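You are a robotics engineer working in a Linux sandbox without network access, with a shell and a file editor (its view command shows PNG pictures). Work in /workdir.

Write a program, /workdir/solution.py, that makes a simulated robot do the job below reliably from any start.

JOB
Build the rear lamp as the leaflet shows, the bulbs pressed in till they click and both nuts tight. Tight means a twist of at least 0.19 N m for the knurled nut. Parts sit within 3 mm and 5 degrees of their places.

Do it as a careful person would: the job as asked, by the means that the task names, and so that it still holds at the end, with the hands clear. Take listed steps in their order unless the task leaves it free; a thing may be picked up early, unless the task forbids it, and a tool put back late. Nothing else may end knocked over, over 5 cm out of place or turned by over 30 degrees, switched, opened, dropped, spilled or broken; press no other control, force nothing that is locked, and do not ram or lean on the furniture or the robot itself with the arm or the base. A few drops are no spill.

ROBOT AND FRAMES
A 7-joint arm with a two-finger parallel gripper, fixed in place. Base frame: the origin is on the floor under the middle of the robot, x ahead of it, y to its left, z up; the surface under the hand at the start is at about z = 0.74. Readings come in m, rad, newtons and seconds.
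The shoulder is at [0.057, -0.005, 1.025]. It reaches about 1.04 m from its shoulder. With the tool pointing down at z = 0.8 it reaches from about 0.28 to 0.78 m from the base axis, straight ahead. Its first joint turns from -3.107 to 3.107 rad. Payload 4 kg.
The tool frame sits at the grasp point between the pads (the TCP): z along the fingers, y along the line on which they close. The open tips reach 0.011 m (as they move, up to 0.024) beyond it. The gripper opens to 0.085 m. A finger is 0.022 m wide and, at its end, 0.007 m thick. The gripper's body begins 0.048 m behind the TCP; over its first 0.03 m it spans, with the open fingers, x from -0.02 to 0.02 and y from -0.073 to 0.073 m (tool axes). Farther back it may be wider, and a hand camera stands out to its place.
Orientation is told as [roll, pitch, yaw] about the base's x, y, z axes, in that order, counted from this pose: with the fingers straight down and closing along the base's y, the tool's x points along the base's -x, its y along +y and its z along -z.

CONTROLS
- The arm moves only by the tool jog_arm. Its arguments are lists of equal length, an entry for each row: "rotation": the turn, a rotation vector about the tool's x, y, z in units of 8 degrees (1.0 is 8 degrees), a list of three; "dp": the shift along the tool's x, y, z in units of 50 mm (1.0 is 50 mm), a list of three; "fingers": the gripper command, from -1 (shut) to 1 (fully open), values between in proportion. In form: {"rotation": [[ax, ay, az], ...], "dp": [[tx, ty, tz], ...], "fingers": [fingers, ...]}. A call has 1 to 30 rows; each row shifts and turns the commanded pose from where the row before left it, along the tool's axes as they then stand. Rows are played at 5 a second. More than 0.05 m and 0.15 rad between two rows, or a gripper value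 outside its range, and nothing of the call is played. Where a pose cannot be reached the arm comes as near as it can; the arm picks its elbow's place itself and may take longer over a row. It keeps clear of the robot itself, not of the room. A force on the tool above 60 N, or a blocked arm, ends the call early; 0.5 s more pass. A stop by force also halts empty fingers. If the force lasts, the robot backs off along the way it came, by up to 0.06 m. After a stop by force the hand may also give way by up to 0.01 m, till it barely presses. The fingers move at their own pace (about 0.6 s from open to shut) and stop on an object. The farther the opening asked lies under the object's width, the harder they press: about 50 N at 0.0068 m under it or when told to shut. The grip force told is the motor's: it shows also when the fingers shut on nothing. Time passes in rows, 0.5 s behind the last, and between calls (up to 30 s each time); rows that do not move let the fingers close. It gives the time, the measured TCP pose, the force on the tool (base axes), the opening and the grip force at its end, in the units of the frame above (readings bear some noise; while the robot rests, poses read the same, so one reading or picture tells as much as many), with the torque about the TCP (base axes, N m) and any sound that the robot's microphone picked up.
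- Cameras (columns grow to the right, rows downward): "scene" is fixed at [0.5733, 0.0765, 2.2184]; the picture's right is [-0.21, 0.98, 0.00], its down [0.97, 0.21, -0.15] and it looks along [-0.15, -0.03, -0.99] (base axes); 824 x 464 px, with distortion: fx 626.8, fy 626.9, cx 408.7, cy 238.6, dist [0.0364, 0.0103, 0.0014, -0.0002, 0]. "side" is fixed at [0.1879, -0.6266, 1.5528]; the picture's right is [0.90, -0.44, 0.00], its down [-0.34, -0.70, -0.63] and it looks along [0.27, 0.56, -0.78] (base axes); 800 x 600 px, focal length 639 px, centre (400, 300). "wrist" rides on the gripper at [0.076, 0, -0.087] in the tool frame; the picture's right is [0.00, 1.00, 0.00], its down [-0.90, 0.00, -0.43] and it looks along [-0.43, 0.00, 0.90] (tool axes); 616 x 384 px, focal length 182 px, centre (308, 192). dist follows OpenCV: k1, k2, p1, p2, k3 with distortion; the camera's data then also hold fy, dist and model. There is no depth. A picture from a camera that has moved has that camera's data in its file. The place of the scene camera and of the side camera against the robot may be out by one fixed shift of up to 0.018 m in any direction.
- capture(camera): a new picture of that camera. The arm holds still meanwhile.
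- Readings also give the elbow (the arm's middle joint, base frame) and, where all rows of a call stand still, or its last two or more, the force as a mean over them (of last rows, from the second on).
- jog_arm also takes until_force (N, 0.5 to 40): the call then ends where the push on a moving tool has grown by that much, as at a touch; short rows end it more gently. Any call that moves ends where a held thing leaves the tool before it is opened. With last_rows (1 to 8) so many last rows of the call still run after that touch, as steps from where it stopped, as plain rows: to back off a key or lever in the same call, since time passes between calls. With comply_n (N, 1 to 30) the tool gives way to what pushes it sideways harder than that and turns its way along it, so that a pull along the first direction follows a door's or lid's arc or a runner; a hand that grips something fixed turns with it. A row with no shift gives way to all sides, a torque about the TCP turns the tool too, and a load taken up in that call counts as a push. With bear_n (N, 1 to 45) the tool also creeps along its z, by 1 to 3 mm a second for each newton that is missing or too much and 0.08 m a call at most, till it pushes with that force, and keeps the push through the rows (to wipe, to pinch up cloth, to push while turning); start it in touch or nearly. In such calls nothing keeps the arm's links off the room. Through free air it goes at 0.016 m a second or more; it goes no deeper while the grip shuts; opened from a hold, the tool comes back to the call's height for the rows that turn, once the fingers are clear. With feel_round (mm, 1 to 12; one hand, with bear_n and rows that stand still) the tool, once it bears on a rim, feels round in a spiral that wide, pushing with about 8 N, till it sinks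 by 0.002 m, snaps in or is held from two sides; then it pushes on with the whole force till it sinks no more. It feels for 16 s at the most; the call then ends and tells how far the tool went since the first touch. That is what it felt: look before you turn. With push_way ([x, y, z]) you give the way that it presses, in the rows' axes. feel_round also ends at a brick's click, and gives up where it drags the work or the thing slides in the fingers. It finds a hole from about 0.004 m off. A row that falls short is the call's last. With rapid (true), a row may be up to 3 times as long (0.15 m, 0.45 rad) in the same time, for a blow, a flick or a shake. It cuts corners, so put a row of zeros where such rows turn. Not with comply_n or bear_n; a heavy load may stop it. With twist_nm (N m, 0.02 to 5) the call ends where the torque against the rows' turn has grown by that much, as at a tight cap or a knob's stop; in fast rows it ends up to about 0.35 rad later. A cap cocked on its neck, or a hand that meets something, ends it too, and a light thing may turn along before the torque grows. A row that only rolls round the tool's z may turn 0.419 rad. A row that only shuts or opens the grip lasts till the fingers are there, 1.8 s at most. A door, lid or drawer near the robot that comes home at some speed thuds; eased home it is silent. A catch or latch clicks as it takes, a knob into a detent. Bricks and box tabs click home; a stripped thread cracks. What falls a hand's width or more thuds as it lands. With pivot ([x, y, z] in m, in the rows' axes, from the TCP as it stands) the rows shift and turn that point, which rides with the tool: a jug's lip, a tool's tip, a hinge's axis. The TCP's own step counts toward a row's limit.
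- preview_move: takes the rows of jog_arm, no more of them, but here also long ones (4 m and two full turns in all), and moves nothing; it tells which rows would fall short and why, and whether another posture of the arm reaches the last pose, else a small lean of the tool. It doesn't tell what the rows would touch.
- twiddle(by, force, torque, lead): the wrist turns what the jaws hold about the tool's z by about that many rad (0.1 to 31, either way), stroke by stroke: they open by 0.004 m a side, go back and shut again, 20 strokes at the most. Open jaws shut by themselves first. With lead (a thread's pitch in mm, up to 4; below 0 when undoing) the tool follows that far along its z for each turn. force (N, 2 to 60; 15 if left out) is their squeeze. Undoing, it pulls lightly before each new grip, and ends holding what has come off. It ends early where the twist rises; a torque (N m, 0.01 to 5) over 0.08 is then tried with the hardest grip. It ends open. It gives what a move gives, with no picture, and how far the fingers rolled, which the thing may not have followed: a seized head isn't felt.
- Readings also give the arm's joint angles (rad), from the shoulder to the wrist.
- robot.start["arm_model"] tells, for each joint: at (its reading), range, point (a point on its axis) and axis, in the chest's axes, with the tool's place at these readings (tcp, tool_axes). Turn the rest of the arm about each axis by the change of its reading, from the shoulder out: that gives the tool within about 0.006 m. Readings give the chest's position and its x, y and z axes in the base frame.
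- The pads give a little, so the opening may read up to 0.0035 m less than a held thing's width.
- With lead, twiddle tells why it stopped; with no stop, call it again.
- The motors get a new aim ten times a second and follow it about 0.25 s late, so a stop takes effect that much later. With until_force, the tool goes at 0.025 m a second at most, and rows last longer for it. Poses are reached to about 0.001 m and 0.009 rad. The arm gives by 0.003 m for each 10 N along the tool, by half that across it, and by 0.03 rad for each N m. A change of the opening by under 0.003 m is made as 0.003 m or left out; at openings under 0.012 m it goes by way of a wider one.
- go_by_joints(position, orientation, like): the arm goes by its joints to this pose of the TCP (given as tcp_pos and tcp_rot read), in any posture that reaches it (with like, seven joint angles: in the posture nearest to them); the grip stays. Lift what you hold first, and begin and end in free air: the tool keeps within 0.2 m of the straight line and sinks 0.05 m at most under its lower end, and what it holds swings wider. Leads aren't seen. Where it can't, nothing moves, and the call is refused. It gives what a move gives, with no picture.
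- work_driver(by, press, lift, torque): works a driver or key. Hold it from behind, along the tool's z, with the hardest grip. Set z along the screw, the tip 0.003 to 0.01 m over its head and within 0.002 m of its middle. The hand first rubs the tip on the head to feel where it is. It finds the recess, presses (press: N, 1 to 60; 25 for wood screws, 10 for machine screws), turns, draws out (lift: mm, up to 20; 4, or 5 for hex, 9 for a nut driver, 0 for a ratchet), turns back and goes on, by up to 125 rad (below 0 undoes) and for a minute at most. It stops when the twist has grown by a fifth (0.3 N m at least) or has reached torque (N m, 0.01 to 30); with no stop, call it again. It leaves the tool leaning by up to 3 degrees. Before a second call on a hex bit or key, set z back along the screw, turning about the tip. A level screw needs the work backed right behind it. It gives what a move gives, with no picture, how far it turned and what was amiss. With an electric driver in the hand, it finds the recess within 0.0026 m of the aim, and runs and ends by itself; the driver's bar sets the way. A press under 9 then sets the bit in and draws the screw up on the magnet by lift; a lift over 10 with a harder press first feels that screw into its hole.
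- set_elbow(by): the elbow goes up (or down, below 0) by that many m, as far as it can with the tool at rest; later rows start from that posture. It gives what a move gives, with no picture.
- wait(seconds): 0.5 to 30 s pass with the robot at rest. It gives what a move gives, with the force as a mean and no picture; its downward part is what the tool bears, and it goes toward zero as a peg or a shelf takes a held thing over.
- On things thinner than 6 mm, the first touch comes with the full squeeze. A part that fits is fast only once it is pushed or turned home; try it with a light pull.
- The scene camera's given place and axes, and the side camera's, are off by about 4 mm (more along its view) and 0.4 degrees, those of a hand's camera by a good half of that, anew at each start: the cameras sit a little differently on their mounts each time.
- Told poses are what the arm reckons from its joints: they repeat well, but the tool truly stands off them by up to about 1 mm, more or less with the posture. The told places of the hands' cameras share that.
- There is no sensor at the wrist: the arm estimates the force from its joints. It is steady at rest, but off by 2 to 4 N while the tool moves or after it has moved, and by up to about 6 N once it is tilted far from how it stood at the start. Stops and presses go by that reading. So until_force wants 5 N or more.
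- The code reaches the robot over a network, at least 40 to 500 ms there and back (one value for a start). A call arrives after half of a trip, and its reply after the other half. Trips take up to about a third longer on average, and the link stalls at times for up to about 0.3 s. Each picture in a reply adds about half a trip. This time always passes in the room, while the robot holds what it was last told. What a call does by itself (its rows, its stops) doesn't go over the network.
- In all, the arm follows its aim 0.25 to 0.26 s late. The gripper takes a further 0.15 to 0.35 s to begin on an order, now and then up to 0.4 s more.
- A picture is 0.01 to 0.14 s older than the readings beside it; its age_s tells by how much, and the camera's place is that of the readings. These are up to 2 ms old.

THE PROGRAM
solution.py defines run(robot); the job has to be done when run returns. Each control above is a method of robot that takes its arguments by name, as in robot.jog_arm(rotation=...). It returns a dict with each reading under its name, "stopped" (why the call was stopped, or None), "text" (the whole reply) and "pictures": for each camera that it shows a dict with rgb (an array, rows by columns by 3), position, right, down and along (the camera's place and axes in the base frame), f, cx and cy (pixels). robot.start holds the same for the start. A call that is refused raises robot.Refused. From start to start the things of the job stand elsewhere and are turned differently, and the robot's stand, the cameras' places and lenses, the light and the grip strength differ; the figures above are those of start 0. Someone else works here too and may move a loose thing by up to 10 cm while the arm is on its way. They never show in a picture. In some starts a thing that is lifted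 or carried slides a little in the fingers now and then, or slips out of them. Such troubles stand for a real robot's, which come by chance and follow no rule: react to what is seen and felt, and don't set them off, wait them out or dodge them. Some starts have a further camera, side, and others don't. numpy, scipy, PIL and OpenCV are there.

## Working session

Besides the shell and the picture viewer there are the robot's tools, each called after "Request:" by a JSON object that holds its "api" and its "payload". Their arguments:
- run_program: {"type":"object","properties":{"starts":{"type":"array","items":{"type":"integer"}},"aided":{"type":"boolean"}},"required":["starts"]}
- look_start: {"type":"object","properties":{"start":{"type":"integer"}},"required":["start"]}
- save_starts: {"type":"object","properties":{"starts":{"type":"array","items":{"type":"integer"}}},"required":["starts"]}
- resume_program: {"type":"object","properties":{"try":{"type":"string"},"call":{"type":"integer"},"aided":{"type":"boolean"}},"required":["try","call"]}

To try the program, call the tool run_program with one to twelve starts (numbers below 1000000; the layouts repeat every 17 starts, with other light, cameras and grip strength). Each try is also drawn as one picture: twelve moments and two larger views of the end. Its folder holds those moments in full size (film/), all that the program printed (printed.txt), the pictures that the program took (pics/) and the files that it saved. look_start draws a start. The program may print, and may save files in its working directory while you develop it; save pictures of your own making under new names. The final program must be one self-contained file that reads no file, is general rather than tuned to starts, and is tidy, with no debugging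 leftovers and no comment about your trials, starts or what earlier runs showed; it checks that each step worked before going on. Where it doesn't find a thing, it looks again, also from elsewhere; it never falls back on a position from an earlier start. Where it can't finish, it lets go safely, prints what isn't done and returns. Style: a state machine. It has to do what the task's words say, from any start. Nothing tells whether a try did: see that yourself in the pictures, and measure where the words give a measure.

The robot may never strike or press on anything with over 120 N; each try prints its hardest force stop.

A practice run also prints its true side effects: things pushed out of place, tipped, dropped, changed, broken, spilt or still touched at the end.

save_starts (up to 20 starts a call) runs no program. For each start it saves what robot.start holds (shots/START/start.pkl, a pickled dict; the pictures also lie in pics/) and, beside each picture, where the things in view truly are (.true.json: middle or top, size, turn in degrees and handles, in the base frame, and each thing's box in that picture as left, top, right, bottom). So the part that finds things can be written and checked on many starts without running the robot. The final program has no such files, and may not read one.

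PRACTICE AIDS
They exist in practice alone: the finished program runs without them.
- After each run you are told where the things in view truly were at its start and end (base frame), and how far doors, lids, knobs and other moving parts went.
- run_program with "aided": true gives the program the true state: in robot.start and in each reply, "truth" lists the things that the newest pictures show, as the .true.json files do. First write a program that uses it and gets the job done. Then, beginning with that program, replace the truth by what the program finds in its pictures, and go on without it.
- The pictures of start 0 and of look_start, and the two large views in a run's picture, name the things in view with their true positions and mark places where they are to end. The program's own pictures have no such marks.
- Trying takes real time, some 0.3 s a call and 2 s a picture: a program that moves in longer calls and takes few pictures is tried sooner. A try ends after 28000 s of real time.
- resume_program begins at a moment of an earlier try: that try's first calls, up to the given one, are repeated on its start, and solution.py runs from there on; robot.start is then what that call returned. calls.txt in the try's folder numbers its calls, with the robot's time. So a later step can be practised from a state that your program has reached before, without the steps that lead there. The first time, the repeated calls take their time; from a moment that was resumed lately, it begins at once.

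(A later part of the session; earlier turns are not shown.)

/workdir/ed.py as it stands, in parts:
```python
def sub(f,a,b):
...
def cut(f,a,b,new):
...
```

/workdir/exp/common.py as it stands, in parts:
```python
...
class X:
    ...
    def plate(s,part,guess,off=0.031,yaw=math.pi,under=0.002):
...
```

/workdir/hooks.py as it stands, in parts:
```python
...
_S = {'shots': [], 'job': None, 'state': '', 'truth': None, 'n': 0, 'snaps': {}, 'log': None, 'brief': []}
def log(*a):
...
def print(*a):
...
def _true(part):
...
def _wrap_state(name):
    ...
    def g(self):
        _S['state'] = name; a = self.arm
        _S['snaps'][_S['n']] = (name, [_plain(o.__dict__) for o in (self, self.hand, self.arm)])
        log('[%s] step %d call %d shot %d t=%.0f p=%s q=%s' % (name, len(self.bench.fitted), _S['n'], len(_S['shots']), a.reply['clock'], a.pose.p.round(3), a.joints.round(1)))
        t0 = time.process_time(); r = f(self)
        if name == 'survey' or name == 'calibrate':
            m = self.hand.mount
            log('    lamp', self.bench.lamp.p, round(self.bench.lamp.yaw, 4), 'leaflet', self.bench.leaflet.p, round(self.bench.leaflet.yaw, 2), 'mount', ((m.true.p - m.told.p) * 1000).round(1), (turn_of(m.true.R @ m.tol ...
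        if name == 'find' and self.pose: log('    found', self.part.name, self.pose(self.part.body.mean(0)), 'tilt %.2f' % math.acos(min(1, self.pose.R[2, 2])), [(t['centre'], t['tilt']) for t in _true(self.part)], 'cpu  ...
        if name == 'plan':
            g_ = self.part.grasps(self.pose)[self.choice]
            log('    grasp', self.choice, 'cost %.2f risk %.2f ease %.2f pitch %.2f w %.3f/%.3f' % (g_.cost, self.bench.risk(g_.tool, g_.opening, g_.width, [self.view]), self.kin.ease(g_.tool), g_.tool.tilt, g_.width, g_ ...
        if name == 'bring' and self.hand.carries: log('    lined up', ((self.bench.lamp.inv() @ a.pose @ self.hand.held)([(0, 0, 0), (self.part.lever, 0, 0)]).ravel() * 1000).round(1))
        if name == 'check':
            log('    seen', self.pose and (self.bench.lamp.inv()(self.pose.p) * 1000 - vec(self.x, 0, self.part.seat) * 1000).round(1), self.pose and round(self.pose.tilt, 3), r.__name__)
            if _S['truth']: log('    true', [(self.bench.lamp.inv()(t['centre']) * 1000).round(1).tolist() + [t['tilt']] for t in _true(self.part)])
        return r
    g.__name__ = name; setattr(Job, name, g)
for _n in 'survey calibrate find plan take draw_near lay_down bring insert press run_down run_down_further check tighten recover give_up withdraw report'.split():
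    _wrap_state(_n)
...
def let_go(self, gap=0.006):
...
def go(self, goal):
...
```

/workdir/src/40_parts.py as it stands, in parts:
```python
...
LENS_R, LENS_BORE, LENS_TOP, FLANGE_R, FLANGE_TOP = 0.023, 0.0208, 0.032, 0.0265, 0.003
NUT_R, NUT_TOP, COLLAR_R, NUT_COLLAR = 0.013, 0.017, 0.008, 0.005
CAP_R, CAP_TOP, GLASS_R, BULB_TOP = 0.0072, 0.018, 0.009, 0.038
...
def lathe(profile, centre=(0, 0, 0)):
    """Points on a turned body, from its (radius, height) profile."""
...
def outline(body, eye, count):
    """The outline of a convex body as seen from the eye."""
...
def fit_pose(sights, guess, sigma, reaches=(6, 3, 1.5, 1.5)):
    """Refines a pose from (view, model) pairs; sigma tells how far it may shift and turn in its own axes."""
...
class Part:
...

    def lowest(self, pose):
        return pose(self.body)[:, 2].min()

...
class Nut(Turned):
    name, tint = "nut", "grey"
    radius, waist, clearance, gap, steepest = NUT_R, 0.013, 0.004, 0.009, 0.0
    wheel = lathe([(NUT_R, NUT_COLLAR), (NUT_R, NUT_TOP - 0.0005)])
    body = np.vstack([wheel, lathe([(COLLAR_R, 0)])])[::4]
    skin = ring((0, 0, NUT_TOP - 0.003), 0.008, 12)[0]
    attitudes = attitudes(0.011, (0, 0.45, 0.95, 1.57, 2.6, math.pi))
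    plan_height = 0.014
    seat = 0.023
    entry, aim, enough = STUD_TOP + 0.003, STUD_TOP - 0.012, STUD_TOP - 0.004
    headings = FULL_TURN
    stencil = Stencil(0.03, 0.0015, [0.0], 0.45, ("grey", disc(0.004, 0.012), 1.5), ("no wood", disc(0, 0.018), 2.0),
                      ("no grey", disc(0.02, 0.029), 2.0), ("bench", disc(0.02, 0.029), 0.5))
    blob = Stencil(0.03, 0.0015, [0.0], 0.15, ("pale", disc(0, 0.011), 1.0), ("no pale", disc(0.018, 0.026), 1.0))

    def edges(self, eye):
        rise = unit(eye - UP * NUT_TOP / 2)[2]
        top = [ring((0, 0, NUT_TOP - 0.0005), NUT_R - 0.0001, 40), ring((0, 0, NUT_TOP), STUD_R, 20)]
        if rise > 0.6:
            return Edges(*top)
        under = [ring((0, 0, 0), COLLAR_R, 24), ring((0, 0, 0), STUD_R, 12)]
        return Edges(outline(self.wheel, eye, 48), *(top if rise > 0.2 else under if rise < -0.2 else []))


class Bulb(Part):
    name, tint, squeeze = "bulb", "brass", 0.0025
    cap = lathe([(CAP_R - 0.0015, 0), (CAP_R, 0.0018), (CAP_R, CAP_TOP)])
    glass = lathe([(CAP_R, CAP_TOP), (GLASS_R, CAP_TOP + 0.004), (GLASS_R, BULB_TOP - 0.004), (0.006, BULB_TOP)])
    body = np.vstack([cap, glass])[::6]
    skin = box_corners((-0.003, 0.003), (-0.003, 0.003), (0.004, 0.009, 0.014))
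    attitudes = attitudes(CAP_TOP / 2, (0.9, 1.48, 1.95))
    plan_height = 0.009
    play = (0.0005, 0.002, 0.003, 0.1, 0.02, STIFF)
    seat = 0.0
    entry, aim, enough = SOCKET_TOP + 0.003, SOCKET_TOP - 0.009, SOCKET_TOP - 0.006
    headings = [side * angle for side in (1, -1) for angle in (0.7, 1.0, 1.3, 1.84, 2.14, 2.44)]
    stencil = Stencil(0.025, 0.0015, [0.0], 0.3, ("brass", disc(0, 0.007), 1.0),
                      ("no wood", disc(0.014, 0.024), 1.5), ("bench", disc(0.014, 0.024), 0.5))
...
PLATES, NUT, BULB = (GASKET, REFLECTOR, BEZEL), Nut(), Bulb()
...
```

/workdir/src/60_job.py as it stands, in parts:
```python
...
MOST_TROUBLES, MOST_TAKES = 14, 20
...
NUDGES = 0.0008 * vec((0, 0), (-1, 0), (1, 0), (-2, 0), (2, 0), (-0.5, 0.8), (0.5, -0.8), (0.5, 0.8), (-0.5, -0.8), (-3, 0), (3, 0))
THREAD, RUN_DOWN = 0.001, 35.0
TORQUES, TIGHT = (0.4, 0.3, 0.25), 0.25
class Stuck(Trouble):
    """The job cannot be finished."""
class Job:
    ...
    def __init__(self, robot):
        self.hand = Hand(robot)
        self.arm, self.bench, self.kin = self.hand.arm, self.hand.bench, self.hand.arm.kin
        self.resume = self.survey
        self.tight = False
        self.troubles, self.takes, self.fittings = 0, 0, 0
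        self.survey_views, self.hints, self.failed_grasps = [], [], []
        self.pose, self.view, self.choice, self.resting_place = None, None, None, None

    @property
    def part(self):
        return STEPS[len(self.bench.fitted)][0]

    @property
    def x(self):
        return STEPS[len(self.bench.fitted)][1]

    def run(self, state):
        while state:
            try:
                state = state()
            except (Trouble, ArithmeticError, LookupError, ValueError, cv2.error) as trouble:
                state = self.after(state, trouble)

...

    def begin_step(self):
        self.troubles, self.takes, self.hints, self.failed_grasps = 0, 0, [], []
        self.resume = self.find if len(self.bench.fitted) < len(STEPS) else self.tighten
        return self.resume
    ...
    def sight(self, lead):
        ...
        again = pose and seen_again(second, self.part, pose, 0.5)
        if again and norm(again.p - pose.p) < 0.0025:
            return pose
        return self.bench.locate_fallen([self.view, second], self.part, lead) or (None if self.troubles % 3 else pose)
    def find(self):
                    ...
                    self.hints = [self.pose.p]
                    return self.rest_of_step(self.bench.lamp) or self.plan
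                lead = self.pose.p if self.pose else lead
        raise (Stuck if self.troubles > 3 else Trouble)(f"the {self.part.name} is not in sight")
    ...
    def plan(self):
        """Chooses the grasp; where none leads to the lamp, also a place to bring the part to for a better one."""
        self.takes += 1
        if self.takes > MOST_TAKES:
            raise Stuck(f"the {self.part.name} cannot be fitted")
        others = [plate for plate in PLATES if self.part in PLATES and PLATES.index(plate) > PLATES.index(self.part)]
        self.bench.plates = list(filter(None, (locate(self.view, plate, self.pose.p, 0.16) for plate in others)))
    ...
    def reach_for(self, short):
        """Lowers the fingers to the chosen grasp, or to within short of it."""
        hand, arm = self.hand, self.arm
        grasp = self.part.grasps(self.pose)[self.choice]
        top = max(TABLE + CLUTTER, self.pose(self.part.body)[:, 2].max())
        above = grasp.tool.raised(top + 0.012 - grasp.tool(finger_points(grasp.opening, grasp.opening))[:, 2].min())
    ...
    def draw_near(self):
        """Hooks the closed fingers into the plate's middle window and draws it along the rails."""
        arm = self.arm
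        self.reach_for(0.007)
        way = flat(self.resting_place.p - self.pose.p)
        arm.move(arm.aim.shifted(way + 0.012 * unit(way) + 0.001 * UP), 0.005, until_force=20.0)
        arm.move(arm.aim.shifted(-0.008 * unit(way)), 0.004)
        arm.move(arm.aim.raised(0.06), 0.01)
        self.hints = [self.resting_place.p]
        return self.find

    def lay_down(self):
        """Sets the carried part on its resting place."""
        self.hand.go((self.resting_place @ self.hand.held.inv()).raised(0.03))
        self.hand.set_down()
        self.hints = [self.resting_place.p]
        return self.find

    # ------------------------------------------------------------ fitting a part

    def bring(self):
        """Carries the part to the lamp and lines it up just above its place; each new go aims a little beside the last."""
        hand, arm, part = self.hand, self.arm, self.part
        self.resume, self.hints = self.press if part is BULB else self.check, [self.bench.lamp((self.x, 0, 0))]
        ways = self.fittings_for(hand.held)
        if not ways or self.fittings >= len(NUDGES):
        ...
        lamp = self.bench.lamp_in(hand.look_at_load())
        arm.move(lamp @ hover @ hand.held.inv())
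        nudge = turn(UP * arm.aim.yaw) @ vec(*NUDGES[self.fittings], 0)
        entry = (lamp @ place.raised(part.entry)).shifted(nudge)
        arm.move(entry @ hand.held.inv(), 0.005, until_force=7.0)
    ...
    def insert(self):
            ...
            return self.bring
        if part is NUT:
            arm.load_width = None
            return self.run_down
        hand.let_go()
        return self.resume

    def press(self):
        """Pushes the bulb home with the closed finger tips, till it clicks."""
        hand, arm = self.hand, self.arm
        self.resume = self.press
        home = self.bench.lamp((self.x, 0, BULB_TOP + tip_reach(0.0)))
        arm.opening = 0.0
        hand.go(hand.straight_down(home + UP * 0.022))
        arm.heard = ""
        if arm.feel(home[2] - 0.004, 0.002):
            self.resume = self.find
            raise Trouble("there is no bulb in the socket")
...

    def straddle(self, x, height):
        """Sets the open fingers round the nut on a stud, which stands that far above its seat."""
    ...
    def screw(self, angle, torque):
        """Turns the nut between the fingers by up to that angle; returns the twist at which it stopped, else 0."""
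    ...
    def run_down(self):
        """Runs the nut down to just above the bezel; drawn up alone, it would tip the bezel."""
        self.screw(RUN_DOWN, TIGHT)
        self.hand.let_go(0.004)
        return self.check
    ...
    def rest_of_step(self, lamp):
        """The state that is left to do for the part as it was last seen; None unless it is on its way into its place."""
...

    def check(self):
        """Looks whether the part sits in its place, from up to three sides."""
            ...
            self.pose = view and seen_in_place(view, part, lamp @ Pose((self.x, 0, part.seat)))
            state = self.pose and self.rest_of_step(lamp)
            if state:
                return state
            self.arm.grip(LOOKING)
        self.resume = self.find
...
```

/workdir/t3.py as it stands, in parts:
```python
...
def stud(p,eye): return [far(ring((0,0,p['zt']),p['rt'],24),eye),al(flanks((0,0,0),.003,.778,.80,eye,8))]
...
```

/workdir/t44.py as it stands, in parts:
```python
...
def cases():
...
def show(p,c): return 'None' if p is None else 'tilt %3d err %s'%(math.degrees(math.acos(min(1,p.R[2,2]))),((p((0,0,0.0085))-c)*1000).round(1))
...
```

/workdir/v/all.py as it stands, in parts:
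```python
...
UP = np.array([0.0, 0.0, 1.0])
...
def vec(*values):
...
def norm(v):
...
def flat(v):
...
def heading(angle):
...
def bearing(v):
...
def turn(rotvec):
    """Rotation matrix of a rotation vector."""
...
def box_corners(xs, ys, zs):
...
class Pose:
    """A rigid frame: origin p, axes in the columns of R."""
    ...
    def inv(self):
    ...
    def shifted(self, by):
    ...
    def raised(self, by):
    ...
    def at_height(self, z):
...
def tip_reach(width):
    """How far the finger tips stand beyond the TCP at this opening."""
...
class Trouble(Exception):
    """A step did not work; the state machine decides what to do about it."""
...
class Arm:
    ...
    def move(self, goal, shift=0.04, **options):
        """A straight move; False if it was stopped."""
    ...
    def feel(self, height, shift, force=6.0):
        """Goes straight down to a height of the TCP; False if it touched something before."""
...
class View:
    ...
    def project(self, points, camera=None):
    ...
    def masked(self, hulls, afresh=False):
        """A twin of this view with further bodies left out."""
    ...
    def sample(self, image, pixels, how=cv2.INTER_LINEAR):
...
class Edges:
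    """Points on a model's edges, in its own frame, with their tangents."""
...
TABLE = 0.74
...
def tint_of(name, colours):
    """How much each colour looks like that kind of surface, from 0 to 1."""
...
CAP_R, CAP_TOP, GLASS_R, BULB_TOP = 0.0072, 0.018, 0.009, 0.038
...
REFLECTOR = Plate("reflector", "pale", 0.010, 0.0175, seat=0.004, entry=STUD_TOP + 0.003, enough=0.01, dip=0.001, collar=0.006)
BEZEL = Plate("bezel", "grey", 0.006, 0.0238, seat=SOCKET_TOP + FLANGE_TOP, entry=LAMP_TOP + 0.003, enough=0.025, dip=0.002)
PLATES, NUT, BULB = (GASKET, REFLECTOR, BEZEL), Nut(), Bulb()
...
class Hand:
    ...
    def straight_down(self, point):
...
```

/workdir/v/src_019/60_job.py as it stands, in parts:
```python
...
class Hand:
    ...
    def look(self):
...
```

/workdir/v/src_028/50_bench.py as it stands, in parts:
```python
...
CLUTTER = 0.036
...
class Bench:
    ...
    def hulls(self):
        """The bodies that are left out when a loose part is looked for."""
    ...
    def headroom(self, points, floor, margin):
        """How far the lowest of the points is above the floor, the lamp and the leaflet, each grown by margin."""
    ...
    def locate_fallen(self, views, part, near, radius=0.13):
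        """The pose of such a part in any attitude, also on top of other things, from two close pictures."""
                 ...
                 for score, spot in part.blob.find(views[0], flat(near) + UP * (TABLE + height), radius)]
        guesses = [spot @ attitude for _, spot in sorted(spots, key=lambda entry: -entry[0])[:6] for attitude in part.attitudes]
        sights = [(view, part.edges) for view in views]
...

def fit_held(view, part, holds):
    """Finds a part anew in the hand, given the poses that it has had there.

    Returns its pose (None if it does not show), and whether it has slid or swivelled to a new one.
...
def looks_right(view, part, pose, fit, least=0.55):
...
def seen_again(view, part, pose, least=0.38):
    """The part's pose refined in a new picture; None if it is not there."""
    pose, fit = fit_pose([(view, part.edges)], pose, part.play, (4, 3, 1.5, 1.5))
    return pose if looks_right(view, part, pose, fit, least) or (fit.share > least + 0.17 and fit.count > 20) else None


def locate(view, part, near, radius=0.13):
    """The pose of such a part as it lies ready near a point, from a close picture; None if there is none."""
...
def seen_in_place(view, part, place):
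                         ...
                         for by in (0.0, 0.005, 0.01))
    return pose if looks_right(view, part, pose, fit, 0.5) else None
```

```bash
cd /workdir && cp -r src v/src_030 && cat > v/e1.py <<'E'
from ed import *
sub('40_parts.py','NUT_R, NUT_TOP, COLLAR_R, NUT_COLLAR = 0.013, 0.017, 0.008, 0.005','NUT_R, NUT_TOP, COLLAR_R, NUT_COLLAR = 0.013, 0.017, 0.0075, 0.0065')
sub('40_parts.py','''    def lowest(self, pose):
''','''    def credit(self, views, pose):
        """How far marks other than its edges bear out a pose, from 0 to 1."""
        return 1.0

    def lowest(self, pose):
''')
sub('40_parts.py','''    attitudes = attitudes(0.011, (0, 0.45, 0.95, 1.57, 2.6, math.pi))
''','''    rim = np.array([heading(math.pi + angle) * radius + UP * z for angle in np.arcsin(np.linspace(-0.85, 0.85, 9))
                    for radius, heights in ((NUT_R, (0.008, 0.0107, 0.0133, 0.016)), (COLLAR_R, (0.001, 0.0035))) for z in heights])
    beside_rim = np.vstack([box_corners((-0.011,), np.linspace(-0.009, 0.009, 7), (0.02,)), box_corners((-0.004,), (-0.016, 0.016), (0.009, 0.015)),
                            box_corners((-0.005,), (-0.011, 0.011), (0.0, 0.003)), box_corners((-0.006,), (-0.004, 0, 0.004), (-0.003,))])
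    attitudes = attitudes(0.011, (0, 0.4, 0.75)) + [Pose(by + UP * 0.009, turn([0, math.pi, 0]))
                                                    for by in box_corners((0, -0.003, 0.003), (0, -0.003, 0.003), (0,))]
''')
sub('40_parts.py','''        return Edges(outline(self.wheel, eye, 48), *(top if rise > 0.2 else under if rise < -0.2 else []))
''','''        return Edges(outline(self.wheel, eye, 48), *(top if rise > 0.2 else under if rise < -0.2 else []))

    def credit(self, views, pose):
        """The upper face has a dark hole; unless it gleams, it is of one shade, which ends at its edge."""
        z, radius = (NUT_TOP, NUT_R) if pose.R[2, 2] > 0 else (0.0, COLLAR_R)
        plain = False
        for view in views:
            hole, face, beyond = (view.sample(view.soft, view.project(pose(lathe([(r, z) for r in radii]))))
                                  for radii in ([0.0008], np.linspace(0.0052, radius - 0.0018, 3), [radius + 0.0028]))
            shade = np.median(face, 0)
            if hole.mean() >= 0.5 * shade.mean():
                return 0.0
            within, without = ((abs(colours - shade).max(1) < 0.17 * shade.mean()).mean() for colours in (face, beyond))
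            plain |= within > 0.9 and without < 0.5
        return 1.0 if plain else 0.5
''')
cut('50_bench.py','        guesses = [spot @ attitude','\n\ndef fit_held','''        spots = [spot for _, spot in sorted(spots, key=lambda entry: -entry[0])[:6]]
        sights = [(view, part.edges) for view in views]

        def worth(entry):
            return entry[1].count * part.credit(views, entry[0])

        rough = [fit_pose(sights, spot @ attitude, part.tumble, (6, 3, 1.5)) for spot in spots for attitude in part.attitudes]
        fits = [fit_pose(sights, pose, part.tumble, (3, 2, 1.5, 1.5)) for pose, _ in sorted(rough, key=worth)[-8:]]
        fits = [(pose, fit) for pose, fit in fits if worth((pose, fit)) and all(looks_right(view, part, pose, fit, 0.5) for view in views)
                and -0.004 < self.headroom(pose(part.body), TABLE, 0.0) < CLUTTER]
        if fits:
            return max(fits, key=worth)[0]
        on_rim = attitudes(0.011, (math.pi / 2,), np.radians(np.arange(0, 360, 10)))
        guesses = [spot.at_height(max(spot.p[2] - 0.008, TABLE + NUT_R)) @ attitude for spot in spots for attitude in on_rim]
        return nut_on_rim(views, guesses) if part is NUT and spots else None


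def nut_on_rim(views, guesses):
    """The pose of a nut that lies on its rim, which shows grey on top while its faces mirror the bench; None if there is none."""
    greys = [tint_of("grey", view.soft) * view.open for view in views]
    grid = box_corners(range(-3, 4), range(-3, 4), (0,))
    found = []
    for pose in guesses:
        for step in (0.0025, 0.0007):
            scores = sum(weight * view.sample(grey, view.project(pose(points) + step * grid[:, None])).mean(1)
                         for view, grey in zip(views, greys) for points, weight in ((NUT.rim, 1.0), (NUT.beside_rim, -0.6)))
            pose = pose.shifted(step * grid[scores.argmax()])
        found.append((scores.max() / len(views), pose))
    score, pose = max(found, key=lambda entry: entry[0])
    return pose if score > 0.7 else None
''')
sub('50_bench.py','''    """The part's pose refined in a new picture; None if it is not there."""
''','''    """The part's pose refined in a new picture; None if it is not there."""
    if part is NUT and pose.tilt > 1.5:
        return nut_on_rim([view], [pose]) and pose
''')
sub('60_job.py','''        if again and norm(again.p - pose.p) < 0.0025:
''','''        if again and norm(again.p - pose.p) < 0.0025 and self.part.credit([self.view, second], pose) == 1:
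''')
E
python3 v/e1.py && cat > t47.py <<'E'
from t44 import *
for e,V,t,c,b in cases():
    t0=time.time()
    pose=locate(V[0].masked(b.hulls()),NUT,c,0.03); again=pose and seen_again(V[1],NUT,pose,0.5)
    cr=again and NUT.credit(V,pose)
    ok=again and norm(again.p-pose.p)<0.0025 and cr==1
    p=pose if ok else b.locate_fallen(V,NUT,c,0.03)
    print(e['start'],e['i'],'true',t['tilt'],'| ready',again and round(norm(again.p-pose.p)*1000,1),cr,'| ->',show(p,c),round((math.degrees(bearing(p.R[:,2]))-t['yaw'])%180-90) if t['tilt']==90 and p else '','%.1fs'%(time.time()-t0),flush=True)
E
time python3 t47.py | sort -k4 -n
```

```text
0 13 true 0 | ready 0.1 1.0 | -> tilt   0 err [-0.5 -0.5  0.5]  0.2s
12 10 true 0 | ready 1.0 1.0 | -> tilt   0 err [ 0.8 -0.7  0.5]  0.2s
13 13 true 0 | ready 0.6 1.0 | -> tilt   0 err [ 0.2 -1.   0.5]  0.2s
15 13 true 0 | ready 0.6 1.0 | -> tilt   0 err [ 0.2 -0.2  0.5]  0.2s
2 10 true 0 | ready 0.3 1.0 | -> tilt   0 err [-0.4  0.5  0.5]  0.1s
2 16 true 0 | ready 0.4 1.0 | -> tilt   0 err [-0.2  0.2  0.5]  0.1s
3 13 true 0 | ready 0.5 1.0 | -> tilt   0 err [-1.   0.1  0.5]  0.3s
5 34 true 0 | ready 0.3 1.0 | -> tilt   0 err [-0.8  0.   0.5]  0.2s
6 38 true 0 | ready 0.3 1.0 | -> tilt   0 err [-0.   0.5  0.5]  0.2s
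69 171 true 0 | ready 0.5 1.0 | -> tilt   0 err [1.1 0.4 0.5]  0.2s
7 13 true 0 | ready 0.8 1.0 | -> tilt   0 err [ 1.2 -1.   0.5]  0.2s
71 149 true 0 | ready 0.6 1.0 | -> tilt   0 err [-0.1 -0.7  0.5]  0.2s
72 138 true 0 | ready 0.7 1.0 | -> tilt   0 err [-0.3 -0.2  0.5]  0.2s
73 122 true 0 | ready 0.5 1.0 | -> tilt   0 err [-1.4 -0.4  0.5]  0.2s
74 144 true 0 | ready 0.5 1.0 | -> tilt   0 err [ 1.  -1.3  0.5]  0.2s
74 167 true 0 | ready 0.4 1.0 | -> tilt   0 err [ 0.4 -1.7  0.5]  0.2s
74 204 true 0 | ready 0.7 1.0 | -> tilt   0 err [ 0.2 -1.7  0.5]  0.2s
74 249 true 0 | ready 0.3 1.0 | -> tilt   0 err [ 0.9 -1.2  0.5]  0.2s
76 135 true 0 | ready 0.5 1.0 | -> tilt   0 err [0.  0.4 0.5]  0.2s
77 163 true 0 | ready 0.3 1.0 | -> tilt   0 err [0.6 0.5 0.5]  0.2s
77 165 true 0 | ready 0.1 1.0 | -> tilt   0 err [0.5 0.4 0.5]  0.2s
80 291 true 0 | ready 0.3 1.0 | -> tilt   0 err [0.8 0.3 0.5]  0.2s
82 147 true 0 | ready 0.6 1.0 | -> tilt   0 err [ 1.4 -1.6  0.5]  0.2s
83 147 true 0 | ready 0.7 1.0 | -> tilt   0 err [-0.7 -0.3  0.5]  0.2s
84 171 true 0 | ready 0.6 1.0 | -> tilt   0 err [-1.9 -0.1  0.5]  0.2s
9 13 true 0 | ready 0.5 1.0 | -> tilt   0 err [ 0.7 -0.8  0.5]  0.2s
0 19 true 24 | ready None None | -> tilt  23 err [-0.2 -0.4 -0.2]  2.6s
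0 22 true 24 | ready None None | -> tilt  22 err [ 0.4 -1.   0.2]  2.6s
9 28 true 42 | ready None None | -> tilt  39 err [ 1.  -0.5  0.4]  2.7s
13 22 true 43 | ready 0.6 0.5 | -> tilt  41 err [ 0.8 -1.   0.9]  2.7s
0 19 true 90 | ready None None | -> tilt  90 err [-0.5  0.1 -5. ] 0 2.7s
0 34 true 90 | ready None None | -> tilt  90 err [ 0.9 -0.2  0. ] -1 3.2s
13 13 true 90 | ready 1.1 0.0 | -> tilt  90 err [-0.1 -1.3  0. ] 1 3.0s
2 19 true 90 | ready 1.5 0.0 | -> tilt  90 err [0.6 1.2 0. ] -2 3.5s
2 25 true 90 | ready 0.1 0.0 | -> tilt  90 err [0.4 0.8 0. ] 1 2.8s
2 28 true 90 | ready None None | -> tilt  90 err [ 0.7 -0.5  0. ] 1 2.8s
2 30 true 90 | ready 0.9 0.0 | -> tilt  90 err [ 0.7 -0.2  0. ] 1 3.0s
2 33 true 90 | ready 0.5 0.0 | -> tilt  90 err [ 0.9 -0.3  1. ] -2 2.4s
2 36 true 90 | ready 0.7 0.0 | -> tilt  90 err [ 0.5 -0.   0. ] -2 2.8s
5 22 true 90 | ready 1.1 0.0 | -> tilt  90 err [ 0.4 -0.4  0. ] 2 3.4s
5 28 true 90 | ready None None | -> tilt  90 err [ 0.9 -0.4  0. ] -10 2.9s
6 16 true 90 | ready 0.3 0.0 | -> tilt  90 err [0.8 1.6 0. ] -5 2.7s
6 22 true 90 | ready None None | -> tilt  90 err [0.  0.9 0. ] 1 2.8s
6 31 true 90 | ready None None | -> tilt  90 err [0.4 1.6 0. ] -6 2.8s
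6 33 true 90 | ready None None | -> tilt  90 err [-0.3  1.   0. ] 4 2.8s
7 31 true 90 | ready None None | -> tilt  90 err [ 1.8 -0.1  0. ] 2 2.9s
7 33 true 90 | ready None None | -> tilt  90 err [0.7 0.1 0. ] 2 3.0s
7 36 true 90 | ready None None | -> tilt  90 err [ 1.  -0.2  0. ] -2 3.0s
71 149 true 90 | ready 1.0 0.0 | -> tilt  90 err [ 0.2 -0.9  0. ] -6 3.7s
71 160 true 90 | ready None None | -> tilt  90 err [ 0.7 -1.   0. ] 4 3.7s
71 168 true 90 | ready 1.4 0.0 | -> tilt  90 err [ 1.4 -0.9  0. ] -2 3.7s
71 183 true 90 | ready None None | -> tilt  90 err [ 1.4 -0.9  0. ] -3 3.0s
71 187 true 90 | ready None None | -> tilt  90 err [ 1.4 -0.9  0. ] -3 2.9s
72 138 true 90 | ready 1.3 0.0 | -> tilt  90 err [0.7 0.6 0. ] 0 2.8s
72 140 true 90 | ready 0.8 0.0 | -> tilt  90 err [-0.3  1.3  0. ] 0 3.0s
84 138 true 90 | ready None None | -> tilt  90 err [-0.8 -0.1  0. ] -2 2.6s
84 143 true 90 | ready None None | -> tilt  90 err [-0.9 -0.1  0. ] -2 2.7s
84 192 true 90 | ready None None | -> tilt  90 err [-0.7 -0.   0. ] 0 2.7s
84 235 true 90 | ready None None | -> tilt  90 err [-0.7 -0.1  0. ] 0 2.7s
9 25 true 90 | ready None None | -> tilt  90 err [ 0.4 -0.2  0. ] 0 2.9s
0 22 true 180 | ready 2.6 0.0 | -> tilt 177 err [ 0.1 -0.5  0.6]  2.7s
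0 25 true 180 | ready 2.1 0.5 | -> tilt 175 err [-0.2 -0.2 -0.4]  2.6s
0 28 true 180 | ready None None | -> tilt 176 err [ 0.  -1.7  2.9]  3.0s
0 28 true 180 | ready None None | -> tilt 177 err [-0.2 -1.   0.6]  2.9s
0 31 true 180 | ready None None | -> tilt 177 err [ 0.2 -0.9  1. ]  2.9s
0 34 true 180 | ready 2.1 0.0 | -> tilt 176 err [ 0.6 -0.9  1.3]  3.2s
13 25 true 180 | ready 2.0 0.5 | -> tilt 179 err [-0.1 -0.6  0.9]  2.7s
2 22 true 180 | ready 1.9 0.5 | -> tilt 178 err [-0.   0.6  1.5]  2.8s
7 19 true 180 | ready 2.3 0.0 | -> tilt 176 err [ 3.7 -0.6  5.1]  2.7s
7 22 true 180 | ready None None | -> tilt 172 err [ 0.9 -0.8 -0. ]  2.7s
7 25 true 180 | ready None None | -> tilt 177 err [1.6 0.1 0.2]  3.0s
7 42 true 180 | ready None None | -> tilt 177 err [ 0.8 -0.4 -0.2]  2.9s
9 22 true 180 | ready None None | -> tilt 178 err [ 0.6 -0.8  0.4]  2.7s
real	2m24.237s
user	2m15.832s
sys	0m0.868s
```

```bash
cd /workdir && cat > v/e2.py <<'E'
from ed import *
sub('50_bench.py','''    return pose if looks_right(view, part, pose, fit, 0.5) else None
''','''    if part is BEZEL:  # the reflector under it has the same outline
        own, under = (fit_pose([(view, plate.edges)], place.raised(plate.seat - part.seat),
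                               (0.0007, 0.0007, 0.0005, 0.005, 0.003, 0.005), (3, 1.5, 1.5))[1] for plate in (BEZEL, REFLECTOR))
        if own.share < under.share + 0.14:
            return None
    return pose if looks_right(view, part, pose, fit, 0.5) else None
''')
sub('60_job.py','''    def run(self, state):
''','''    @property
    def finish(self):
        """The state that follows when the part has been let go in its place."""
        return self.press if self.part is BULB else self.gauge if self.part is NUT else self.check

    def run(self, state):
''')
sub('60_job.py','''                    return self.rest_of_step(self.bench.lamp) or self.plan
''','''                    if not self.in_place(self.bench.lamp):
                        return self.plan
                    return self.finish if self.part in (BULB, NUT) else self.end_step
''')
sub('60_job.py','''        self.resume, self.hints = self.press if part is BULB else self.check, [self.bench.lamp((self.x, 0, 0))]
''','')
sub('60_job.py','''        arm.move(lamp @ hover @ hand.held.inv())
''','''        arm.move(lamp @ hover @ hand.held.inv())
        self.resume, self.hints = self.finish, [lamp(place.p)]
''')
sub('60_job.py','''        if part is NUT:
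            arm.load_width = None
            return self.run_down
        hand.let_go()
        return self.resume
''','''        hand.let_go()
        return self.finish

    def touch(self, top):
        """Lowers the closed finger tips on the part in its place; returns how much higher than top they met it."""
        hand, arm = self.hand, self.arm
        self.resume = self.finish
        home = self.bench.lamp((self.x, 0, top + tip_reach(0.0)))
        arm.opening = 0.0
        hand.go(hand.straight_down(home + UP * 0.022))
        arm.feel(home[2] - 0.005, 0.002)
        return arm.pose.p[2] - home[2]
''')
cut('60_job.py','''        hand, arm = self.hand, self.arm
        self.resume = self.press
''','''    def straddle''','''        arm = self.arm
        arm.heard = ""
        height = self.touch(BULB_TOP)
        if not arm.stopped or height > (0.008 if self.troubles else 0.005):
            self.resume = self.find
            raise Trouble("the bulb does not stand in its socket")
        arm.press(52.0)
        clicked = bool(arm.heard)
        arm.move(arm.aim.raised(0.04), 0.02)
        if not clicked and not (height < 0 and self.troubles):
            raise Trouble("the bulb did not click")
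        return self.end_step

    def gauge(self):
        """Feels how high the nut stands on its stud."""
        self.nut_height = self.touch(NUT.seat + NUT_TOP)
        self.arm.move(self.arm.aim.raised(0.03), 0.02)
        if not -0.0022 < self.nut_height < 0.009:
            self.resume = self.find
            raise Trouble("the nut does not sit on its stud")
        return self.end_step if self.nut_height < 0.0022 else self.run_down

''')
cut('60_job.py','''        self.screw(RUN_DOWN, TIGHT)
''','''    def check(self):''','''        self.count_try()
        self.straddle(self.x, self.nut_height)
        self.screw(2 * math.pi * min(self.nut_height - 0.0007, RUN_DOWN) / THREAD, TIGHT)
        self.hand.let_go(0.004)
        return self.gauge

    def in_place(self, lamp):
        """Whether the part, as it was last seen, is in its place, or only needs pressing or screwing home."""
        off = (lamp @ Pose((self.x, 0, self.part.seat))).inv() @ self.pose
        highest = 0.008 if self.part in (BULB, NUT) else 0.004
        return norm(flat(off.p)) < 0.003 and off.R[2, 2] > math.cos(0.06) and -0.004 < off.p[2] < highest

''')
sub('60_job.py','''            state = self.pose and self.rest_of_step(lamp)
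            if state:
                return state
''','''            if self.pose and self.in_place(lamp):
                return self.end_step
''')
sub('60_job.py','''        self.takes += 1
        if self.takes > MOST_TAKES:
            raise Stuck(f"the {self.part.name} cannot be fitted")
        others''','''        self.count_try()
        others''')
sub('60_job.py','''    def begin_step(self):
''','''    def count_try(self):
        self.takes += 1
        if self.takes > MOST_TAKES:
            raise Stuck(f"the {self.part.name} cannot be fitted")

    def begin_step(self):
''')
sub('60_job.py','THREAD, RUN_DOWN = 0.001, 35.0','THREAD, RUN_DOWN = 0.001, 0.0056')
sub('60_job.py','''        self.pose, self.view, self.choice, self.resting_place = None, None, None, None
''','''        self.pose, self.view, self.choice, self.resting_place, self.nut_height = None, None, None, None, None
''')
sub('/workdir/hooks.py','run_down run_down_further check','gauge run_down check')
sub('/workdir/hooks.py','''        if name == 'check':
''','''        if name == 'gauge':
            _S['state'] = 'peek'; self.hand.look(); log('    gauge %.1f' % (self.nut_height * 1000), 'true', [((self.bench.lamp.inv()(t['centre']) * 1000 - vec(self.x * 1000, 0, 31.5)).round(1).tolist(), t['tilt']) for t in _true(NUT)])
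        if name == 'check':
''')
E
python3 v/e2.py && sed -n '/def touch/,/def draw_up/p' src/60_job.py; grep -n "refused" runs/029_*/log.txt | cut -c1-400; for s in 76 79 83; do grep -B8 "no longer" runs/029_start$s/log.txt | cut -c1-220; done
```

```text
    def touch(self, top):
        """Lowers the closed finger tips on the part in its place; returns how much higher than top they met it."""
        hand, arm = self.hand, self.arm
        self.resume = self.finish
        home = self.bench.lamp((self.x, 0, top + tip_reach(0.0)))
        arm.opening = 0.0
        hand.go(hand.straight_down(home + UP * 0.022))
        arm.feel(home[2] - 0.005, 0.002)
        return arm.pose.p[2] - home[2]

    def press(self):
        """Pushes the bulb home with the closed finger tips, till it clicks."""
        arm = self.arm
        arm.heard = ""
        height = self.touch(BULB_TOP)
        if not arm.stopped or height > (0.008 if self.troubles else 0.005):
            self.resume = self.find
            raise Trouble("the bulb does not stand in its socket")
        arm.press(52.0)
        clicked = bool(arm.heard)
        arm.move(arm.aim.raised(0.04), 0.02)
        if not clicked and not (height < 0 and self.troubles):
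            raise Trouble("the bulb did not click")
        return self.end_step

    def gauge(self):
        """Feels how high the nut stands on its stud."""
        self.nut_height = self.touch(NUT.seat + NUT_TOP)
        self.arm.move(self.arm.aim.raised(0.03), 0.02)
        if not -0.0022 < self.nut_height < 0.009:
            self.resume = self.find
            raise Trouble("the nut does not sit on its stud")
        return self.end_step if self.nut_height < 0.0022 else self.run_down

    def straddle(self, x, height):
        """Sets the open fingers round the nut on a stud, which stands that far above its seat."""
        hand, arm = self.hand, self.arm
        tool = hand.straight_down(self.bench.lamp((x, 0, NUT.seat + height + 0.006 + tip_reach(2 * NUT_R))))
        arm.opening = 2 * (NUT_R + NUT.gap)
        hand.go(tool.raised(0.035))
        arm.feel(tool.p[2], 0.005, 7.0)
        if arm.pose.p[2] > tool.p[2] + 0.003:
            raise Trouble("something is in the way at a nut")
        arm.settle(tool)

    def screw(self, angle, torque):
        """Turns the nut between the fingers by up to that angle; returns the twist at which it stopped, else 0."""
        arm = self.arm
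        while angle > 0.5:
            arm.call("twiddle", by=min(angle, 31.0), force=15, torque=torque, lead=1000 * THREAD)
            arm.opening = arm.width
            if arm.stopped:
                told = re.search(r"(\d+\.\d+) N m", arm.stopped)
                return float(told[1]) if told else torque if "rose to the torque" in arm.stopped else 0.0
            angle -= max(arm.reply["fingers rolled"], 1.0)
        return 0.0

    def run_down(self):
        """Runs the nut down to just above the bezel; drawn up alone, it would tip the bezel."""
        self.count_try()
        self.straddle(self.x, self.nut_height)
        self.screw(2 * math.pi * min(self.nut_height - 0.0007, RUN_DOWN) / THREAD, TIGHT)
        self.hand.let_go(0.004)
        return self.gauge

    def in_place(self, lamp):
        """Whether the part, as it was last seen, is in its place, or only needs pressing or screwing home."""
        off = (lamp @ Pose((self.x, 0, self.part.seat))).inv() @ self.pose
        highest = 0.008 if self.part in (BULB, NUT) else 0.004
        return norm(flat(off.p)) < 0.003 and off.R[2, 2] > math.cos(0.06) and -0.004 < off.p[2] < highest

    def check(self):
        """Looks whether the part sits in its place, from up to three sides."""
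        hand, part = self.hand, self.part
        for look in (hand.look, lambda: hand.look_at(self.bench.lamp((self.x, 0, part.seat)), 0.18), hand.look_from_beside):
            view = look()
            lamp = view and self.bench.lamp_in(view.masked([self.bench.lamp(part.body + (self.x, 0, part.seat))]))
            self.pose = view and seen_in_place(view, part, lamp @ Pose((self.x, 0, part.seat)))
            if self.pose and self.in_place(lamp):
                return self.end_step
            self.arm.grip(LOOKING)
        self.resume = self.find
        raise Trouble(f"the {part.name} is not in its place")

    def draw_up(self, x):
runs/029_start76/log.txt:160:>> trouble: go_by_joints was refused: it found no way there; nothing moved
runs/029_start76/log.txt:239:>> trouble: go_by_joints was refused: it found no way there; nothing moved
runs/029_start83/log.txt:200:>> trouble: go_by_joints was refused: it found no way there; nothing moved
      #277 jog_arm t=446 p=[0.5402, 0.3504, 0.8362] F=[2.4, -0.3, 2.7] T=[0.05, 0.28, 0.03] w=0.0000/34 stop='touch' heard=None 
      #284 jog_arm t=453 p=[0.5398, 0.3512, 0.8344] F=[0.5, -0.5, 21.0] T=[0.09, 0.33, 0.03] w=0.0000/34 stop='' heard='snap' 
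[find] step 4 call 286 shot 65 t=455 p=[0.54  0.35  0.876] q=[ 0.1  1.3 -1.6  1.1 -1.8 -1.7  2.5]
    found bulb [ 0.7621 -0.0736  0.7486] tilt 1.49 [([0.762, -0.073, 0.749], 85), ([0.54, 0.35, 0.791], 0), ([0.54, 0.412, 0.791], 0)] cpu 1.3
[plan] step 4 call 296 shot 69 t=466 p=[ 0.724 -0.163  0.844] q=[-0.8  1.4 -1.6  1.3 -1.5 -1.4  2.5]
    grasp 0 cost 0.00 risk 0.00 ease 0.75 pitch 0.79 w 0.018/0.038 rest None plates 0 cpu 0.2
[take] step 4 call 296 shot 69 t=466 p=[ 0.724 -0.163  0.844] q=[-0.8  1.4 -1.6  1.3 -1.5 -1.4  2.5]
      fit [0. 0. 0. 0. 0. 0.] share 0.00 n 0
>> trouble: the bulb is no longer where it was
[lay_down] step 2 call 194 shot 53 t=289 p=[0.362 0.192 0.798] q=[ 0.7  0.8  0.3  1.8 -0.3  1.1  0. ]
      #196 jog_arm t=296 p=[0.5902, 0.2645, 0.7681] F=[2.2, -0.2, 1.9] T=[-0.05, 0.4, 0.12] w=0.0184/19 stop='touch' heard=None 
[find] step 2 call 198 shot 53 t=299 p=[0.59  0.265 0.828] q=[0.7 1.  0.1 1.1 0.3 1.2 1.1]
    found bulb [0.5939 0.2526 0.7485] tilt 1.49 [([0.594, 0.254, 0.749], 85), ([0.551, 0.355, 0.749], 85), ([0.656, 0.291, 0.749], 85)] cpu 0.8
[plan] step 2 call 205 shot 55 t=309 p=[0.583 0.131 0.863] q=[ 0.4  0.7  0.3  1.4 -0.2  1.   0.3]
    grasp 0 cost 0.00 risk 0.19 ease 0.94 pitch 0.79 w 0.018/0.038 rest None plates 0 cpu 0.2
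[take] step 2 call 205 shot 55 t=309 p=[0.583 0.131 0.863] q=[ 0.4  0.7  0.3  1.4 -0.2  1.   0.3]
      fit [ 0.  -0.3 -0.  19.6  0.1  0. ] share 0.03 n 2
>> trouble: the bulb is no longer where it was
      #268 jog_arm t=429 p=[0.3823, 0.4533, 0.8354] F=[0.7, -0.8, 1.4] T=[0.07, 0.22, 0.03] w=0.0000/31 stop='touch' heard=None 
      #274 jog_arm t=435 p=[0.3826, 0.454, 0.834] F=[0.4, -1.7, 18.1] T=[-0.1, 0.23, -0.03] w=0.0000/31 stop='' heard='snap' 
[find] step 4 call 276 shot 62 t=437 p=[0.382 0.453 0.876] q=[ 1.3  0.8  0.6  1.4 -0.4  1.1  0.3]
    found bulb [0.5896 0.2919 0.7485] tilt 1.49 [([0.59, 0.292, 0.749], 85), ([0.382, 0.453, 0.791], 0), ([0.338, 0.496, 0.791], 0)] cpu 1.5
[plan] step 4 call 285 shot 66 t=448 p=[0.58  0.186 0.863] q=[ 0.7  0.8  0.7  1.4 -0.5  1.1  0.5]
    grasp 22 cost 0.00 risk 0.02 ease 1.00 pitch 0.00 w 0.018/0.032 rest [0.6491 0.3115 0.7471] plates 0 cpu 0.5
[take] step 4 call 287 shot 68 t=448 p=[0.58  0.186 0.863] q=[ 0.7  0.8  0.7  1.4 -0.5  1.1  0.5]
      fit [0. 0. 0. 0. 0. 0.] share 0.00 n 0
>> trouble: the bulb is no longer where it was
```

```bash
cd /workdir && sed -n 152,166p runs/029_start76/log.txt | cut -c1-220; echo; sed -n 232,243p runs/029_start76/log.txt | cut -c1-220; echo; sed -n 192,204p runs/029_start83/log.txt | cut -c1-220; grep -n go_by runs/029_start76/calls.txt runs/029_start83/calls.txt | cut -c1-300; python3 stats.py 29
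```

```text
[find] step 4 call 300 shot 70 t=474 p=[ 0.746 -0.061  0.863] q=[-0.5  1.4 -1.4  1.6 -1.  -1.6  1.4]
    found bulb [ 0.769  -0.125   0.7484] tilt 1.48 [([0.769, -0.125, 0.749], 85), ([0.54, 0.35, 0.791], 0), ([0.54, 0.412, 0.791], 0)] cpu 0.8
[plan] step 4 call 313 shot 74 t=487 p=[ 0.71  -0.224  0.845] q=[-0.9  1.4 -1.6  1.3 -1.5 -1.4  2.5]
    grasp 0 cost 0.00 risk 0.38 ease 0.26 pitch 0.79 w 0.018/0.038 rest None plates 0 cpu 0.1
[take] step 4 call 313 shot 74 t=487 p=[ 0.71  -0.224  0.845] q=[-0.9  1.4 -1.6  1.3 -1.5 -1.4  2.5]
      fit [ -0.   -0.9   1.6 -20.9   0.7  -0. ] share 0.91 n 64
      fit [-0.   0.3 -0.7 -1.  -0.6 -0. ] share 0.90 n 62
[bring] step 4 call 326 shot 76 t=505 p=[ 0.768 -0.104  0.798] q=[-0.   1.5 -1.2  0.5 -1.2 -1.8  1.2]
>> trouble: go_by_joints was refused: it found no way there; nothing moved
[recover] step 4 call 328 shot 76 t=508 p=[ 0.555 -0.071  1.12 ] q=[-0.1  0.6 -0.7  1.2 -2.1 -1.8  1.1]
[lay_down] step 4 call 328 shot 76 t=508 p=[ 0.555 -0.071  1.12 ] q=[-0.1  0.6 -0.7  1.2 -2.1 -1.8  1.1]
      #330 jog_arm t=515 p=[0.7698, -0.1042, 0.7676] F=[1.7, -1.8, 2.8] T=[0.46, 0.15, -0.1] w=0.0180/17 stop='touch' heard=None 
[find] step 4 call 332 shot 76 t=517 p=[ 0.769 -0.104  0.827] q=[ 0.1  1.4 -0.5  0.5 -1.9 -1.6  1.2]
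    found bulb [ 0.7703 -0.1255  0.7484] tilt 1.49 [([0.77, -0.126, 0.749], 85), ([0.54, 0.35, 0.791], 0), ([0.54, 0.412, 0.791], 0)] cpu 0.4
[plan] step 4 call 339 shot 78 t=527 p=[ 0.71  -0.223  0.844] q=[-0.8  1.1 -1.1  1.3 -2.  -1.   2.6]

    found red lens [0.6728 0.299  0.7536] tilt 0.00 [([0.672, 0.299, 0.756], 0)] cpu 1.7
[plan] step 6 call 467 shot 104 t=713 p=[0.657 0.192 0.863] q=[-0.1  1.4 -1.7  1.  -1.6 -1.8  2.7]
    grasp 18 cost 0.00 risk 0.00 ease 1.00 pitch 0.00 w 0.046/0.070 rest None plates 0 cpu 0.3
[take] step 6 call 467 shot 104 t=713 p=[0.657 0.192 0.863] q=[-0.1  1.4 -1.7  1.  -1.6 -1.8  2.7]
      fit [-0.1 -0.   0.1  0.1 -0.1  0. ] share 0.91 n 70
      fit [ 0.  -0.1  0.2  0.1 -0.1  0. ] share 0.81 n 63
[bring] step 6 call 480 shot 106 t=732 p=[0.673 0.299 0.804] q=[ 0.2  1.5 -1.6  0.7 -1.6 -1.7  0.2]
>> trouble: go_by_joints was refused: it found no way there; nothing moved
[recover] step 6 call 482 shot 106 t=736 p=[0.51  0.218 1.121] q=[-0.1  0.8 -1.5  1.  -2.3 -1.9  0.1]
[lay_down] step 6 call 482 shot 106 t=736 p=[0.51  0.218 1.121] q=[-0.1  0.8 -1.5  1.  -2.3 -1.9  0.1]
      #484 jog_arm t=742 p=[0.6722, 0.2993, 0.7736] F=[1.7, 1.0, 2.5] T=[0.0, 0.24, -0.05] w=0.0452/17 stop='touch' heard=None 
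[find] step 6 call 486 shot 106 t=744 p=[0.672 0.3   0.834] q=[ 0.2  1.3 -1.2  0.7 -2.  -1.6  0.2]

[insert] step 4 call 409 shot 95 t=629 p=[0.409 0.41  0.83 ] q=[ 1.8  0.9  0.9  1.9 -0.1  0.4  2. ]
      height 16.7 (enough 8.0)
      height 5.1 (enough 8.0)
      height 5.1 (enough 8.0)
[press] step 4 call 413 shot 95 t=636 p=[0.408 0.41  0.88 ] q=[ 1.8  0.9  1.   1.8 -0.1  0.5  2. ]
      #415 jog_arm t=646 p=[0.4255, 0.4096, 0.8355] F=[0.3, -0.7, 0.8] T=[0.11, 0.14, -0.03] w=0.0000/31 stop='touch' heard=None 
      #421 jog_arm t=652 p=[0.4257, 0.4096, 0.8344] F=[-2.1, -1.6, 18.7] T=[0.15, 0.22, -0.12] w=0.0000/31 stop='' heard='snap' 
[find] step 5 call 423 shot 95 t=654 p=[0.425 0.409 0.876] q=[ 1.4  0.9  1.1  1.4 -0.8  1.3  0.6]
>> trouble: go_by_joints was refused: it found no way there; nothing moved
[recover] step 5 call 428 shot 97 t=661 p=[0.394 0.373 1.119] q=[ 1.4  0.6  1.2  1.1 -0.6  1.8  0.5]
[find] step 5 call 429 shot 97 t=662 p=[0.394 0.373 1.169] q=[ 1.3  0.6  1.2  0.8 -0.6  2.   0.4]
    found amber lens [0.4712 0.5133 0.7536] tilt 0.00 [([0.471, 0.513, 0.756], 0)] cpu 0.8
[plan] step 5 call 438 shot 101 t=672 p=[0.512 0.426 0.864] q=[ 1.2  1.   1.   1.1 -0.8  1.4  0.6]
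runs/029_start76/calls.txt:4:4 11.1 s go_by_joints
runs/029_start76/calls.txt:9:9 15.2 s go_by_joints
runs/029_start76/calls.txt:10:10 18.3 s go_by_joints
runs/029_start83/calls.txt:4:4 9.8 s go_by_joints
runs/029_start83/calls.txt:9:9 14.6 s go_by_joints
runs/029_start83/calls.txt:10:10 17.5 s go_by_joints
start69 inserts 11111111111 lay 00021022000 joints survey0
start71 inserts 11111111119 lay 00102020002 joints survey0
start72 inserts 11111111110 lay 00001000200 joints survey0
start73 inserts 11121111111 lay 00010000000 joints survey0
start74 inserts 11141111119 lay 00121000109 joints survey0
start76 inserts 11111111111 lay 00101010000 joints survey0
start77 inserts 11111111111 lay 00111002000 joints survey0
start79 inserts 11112111111 lay 00211000000 joints survey0
start80 inserts 11111111911 lay 00312030101 joints survey0
start82 inserts 72111111051 lay 00001002000 joints survey0
start83 inserts 21111111111 lay 00102000000 joints survey0
start84 inserts 11111111110 lay 00112000011 joints survey0
```

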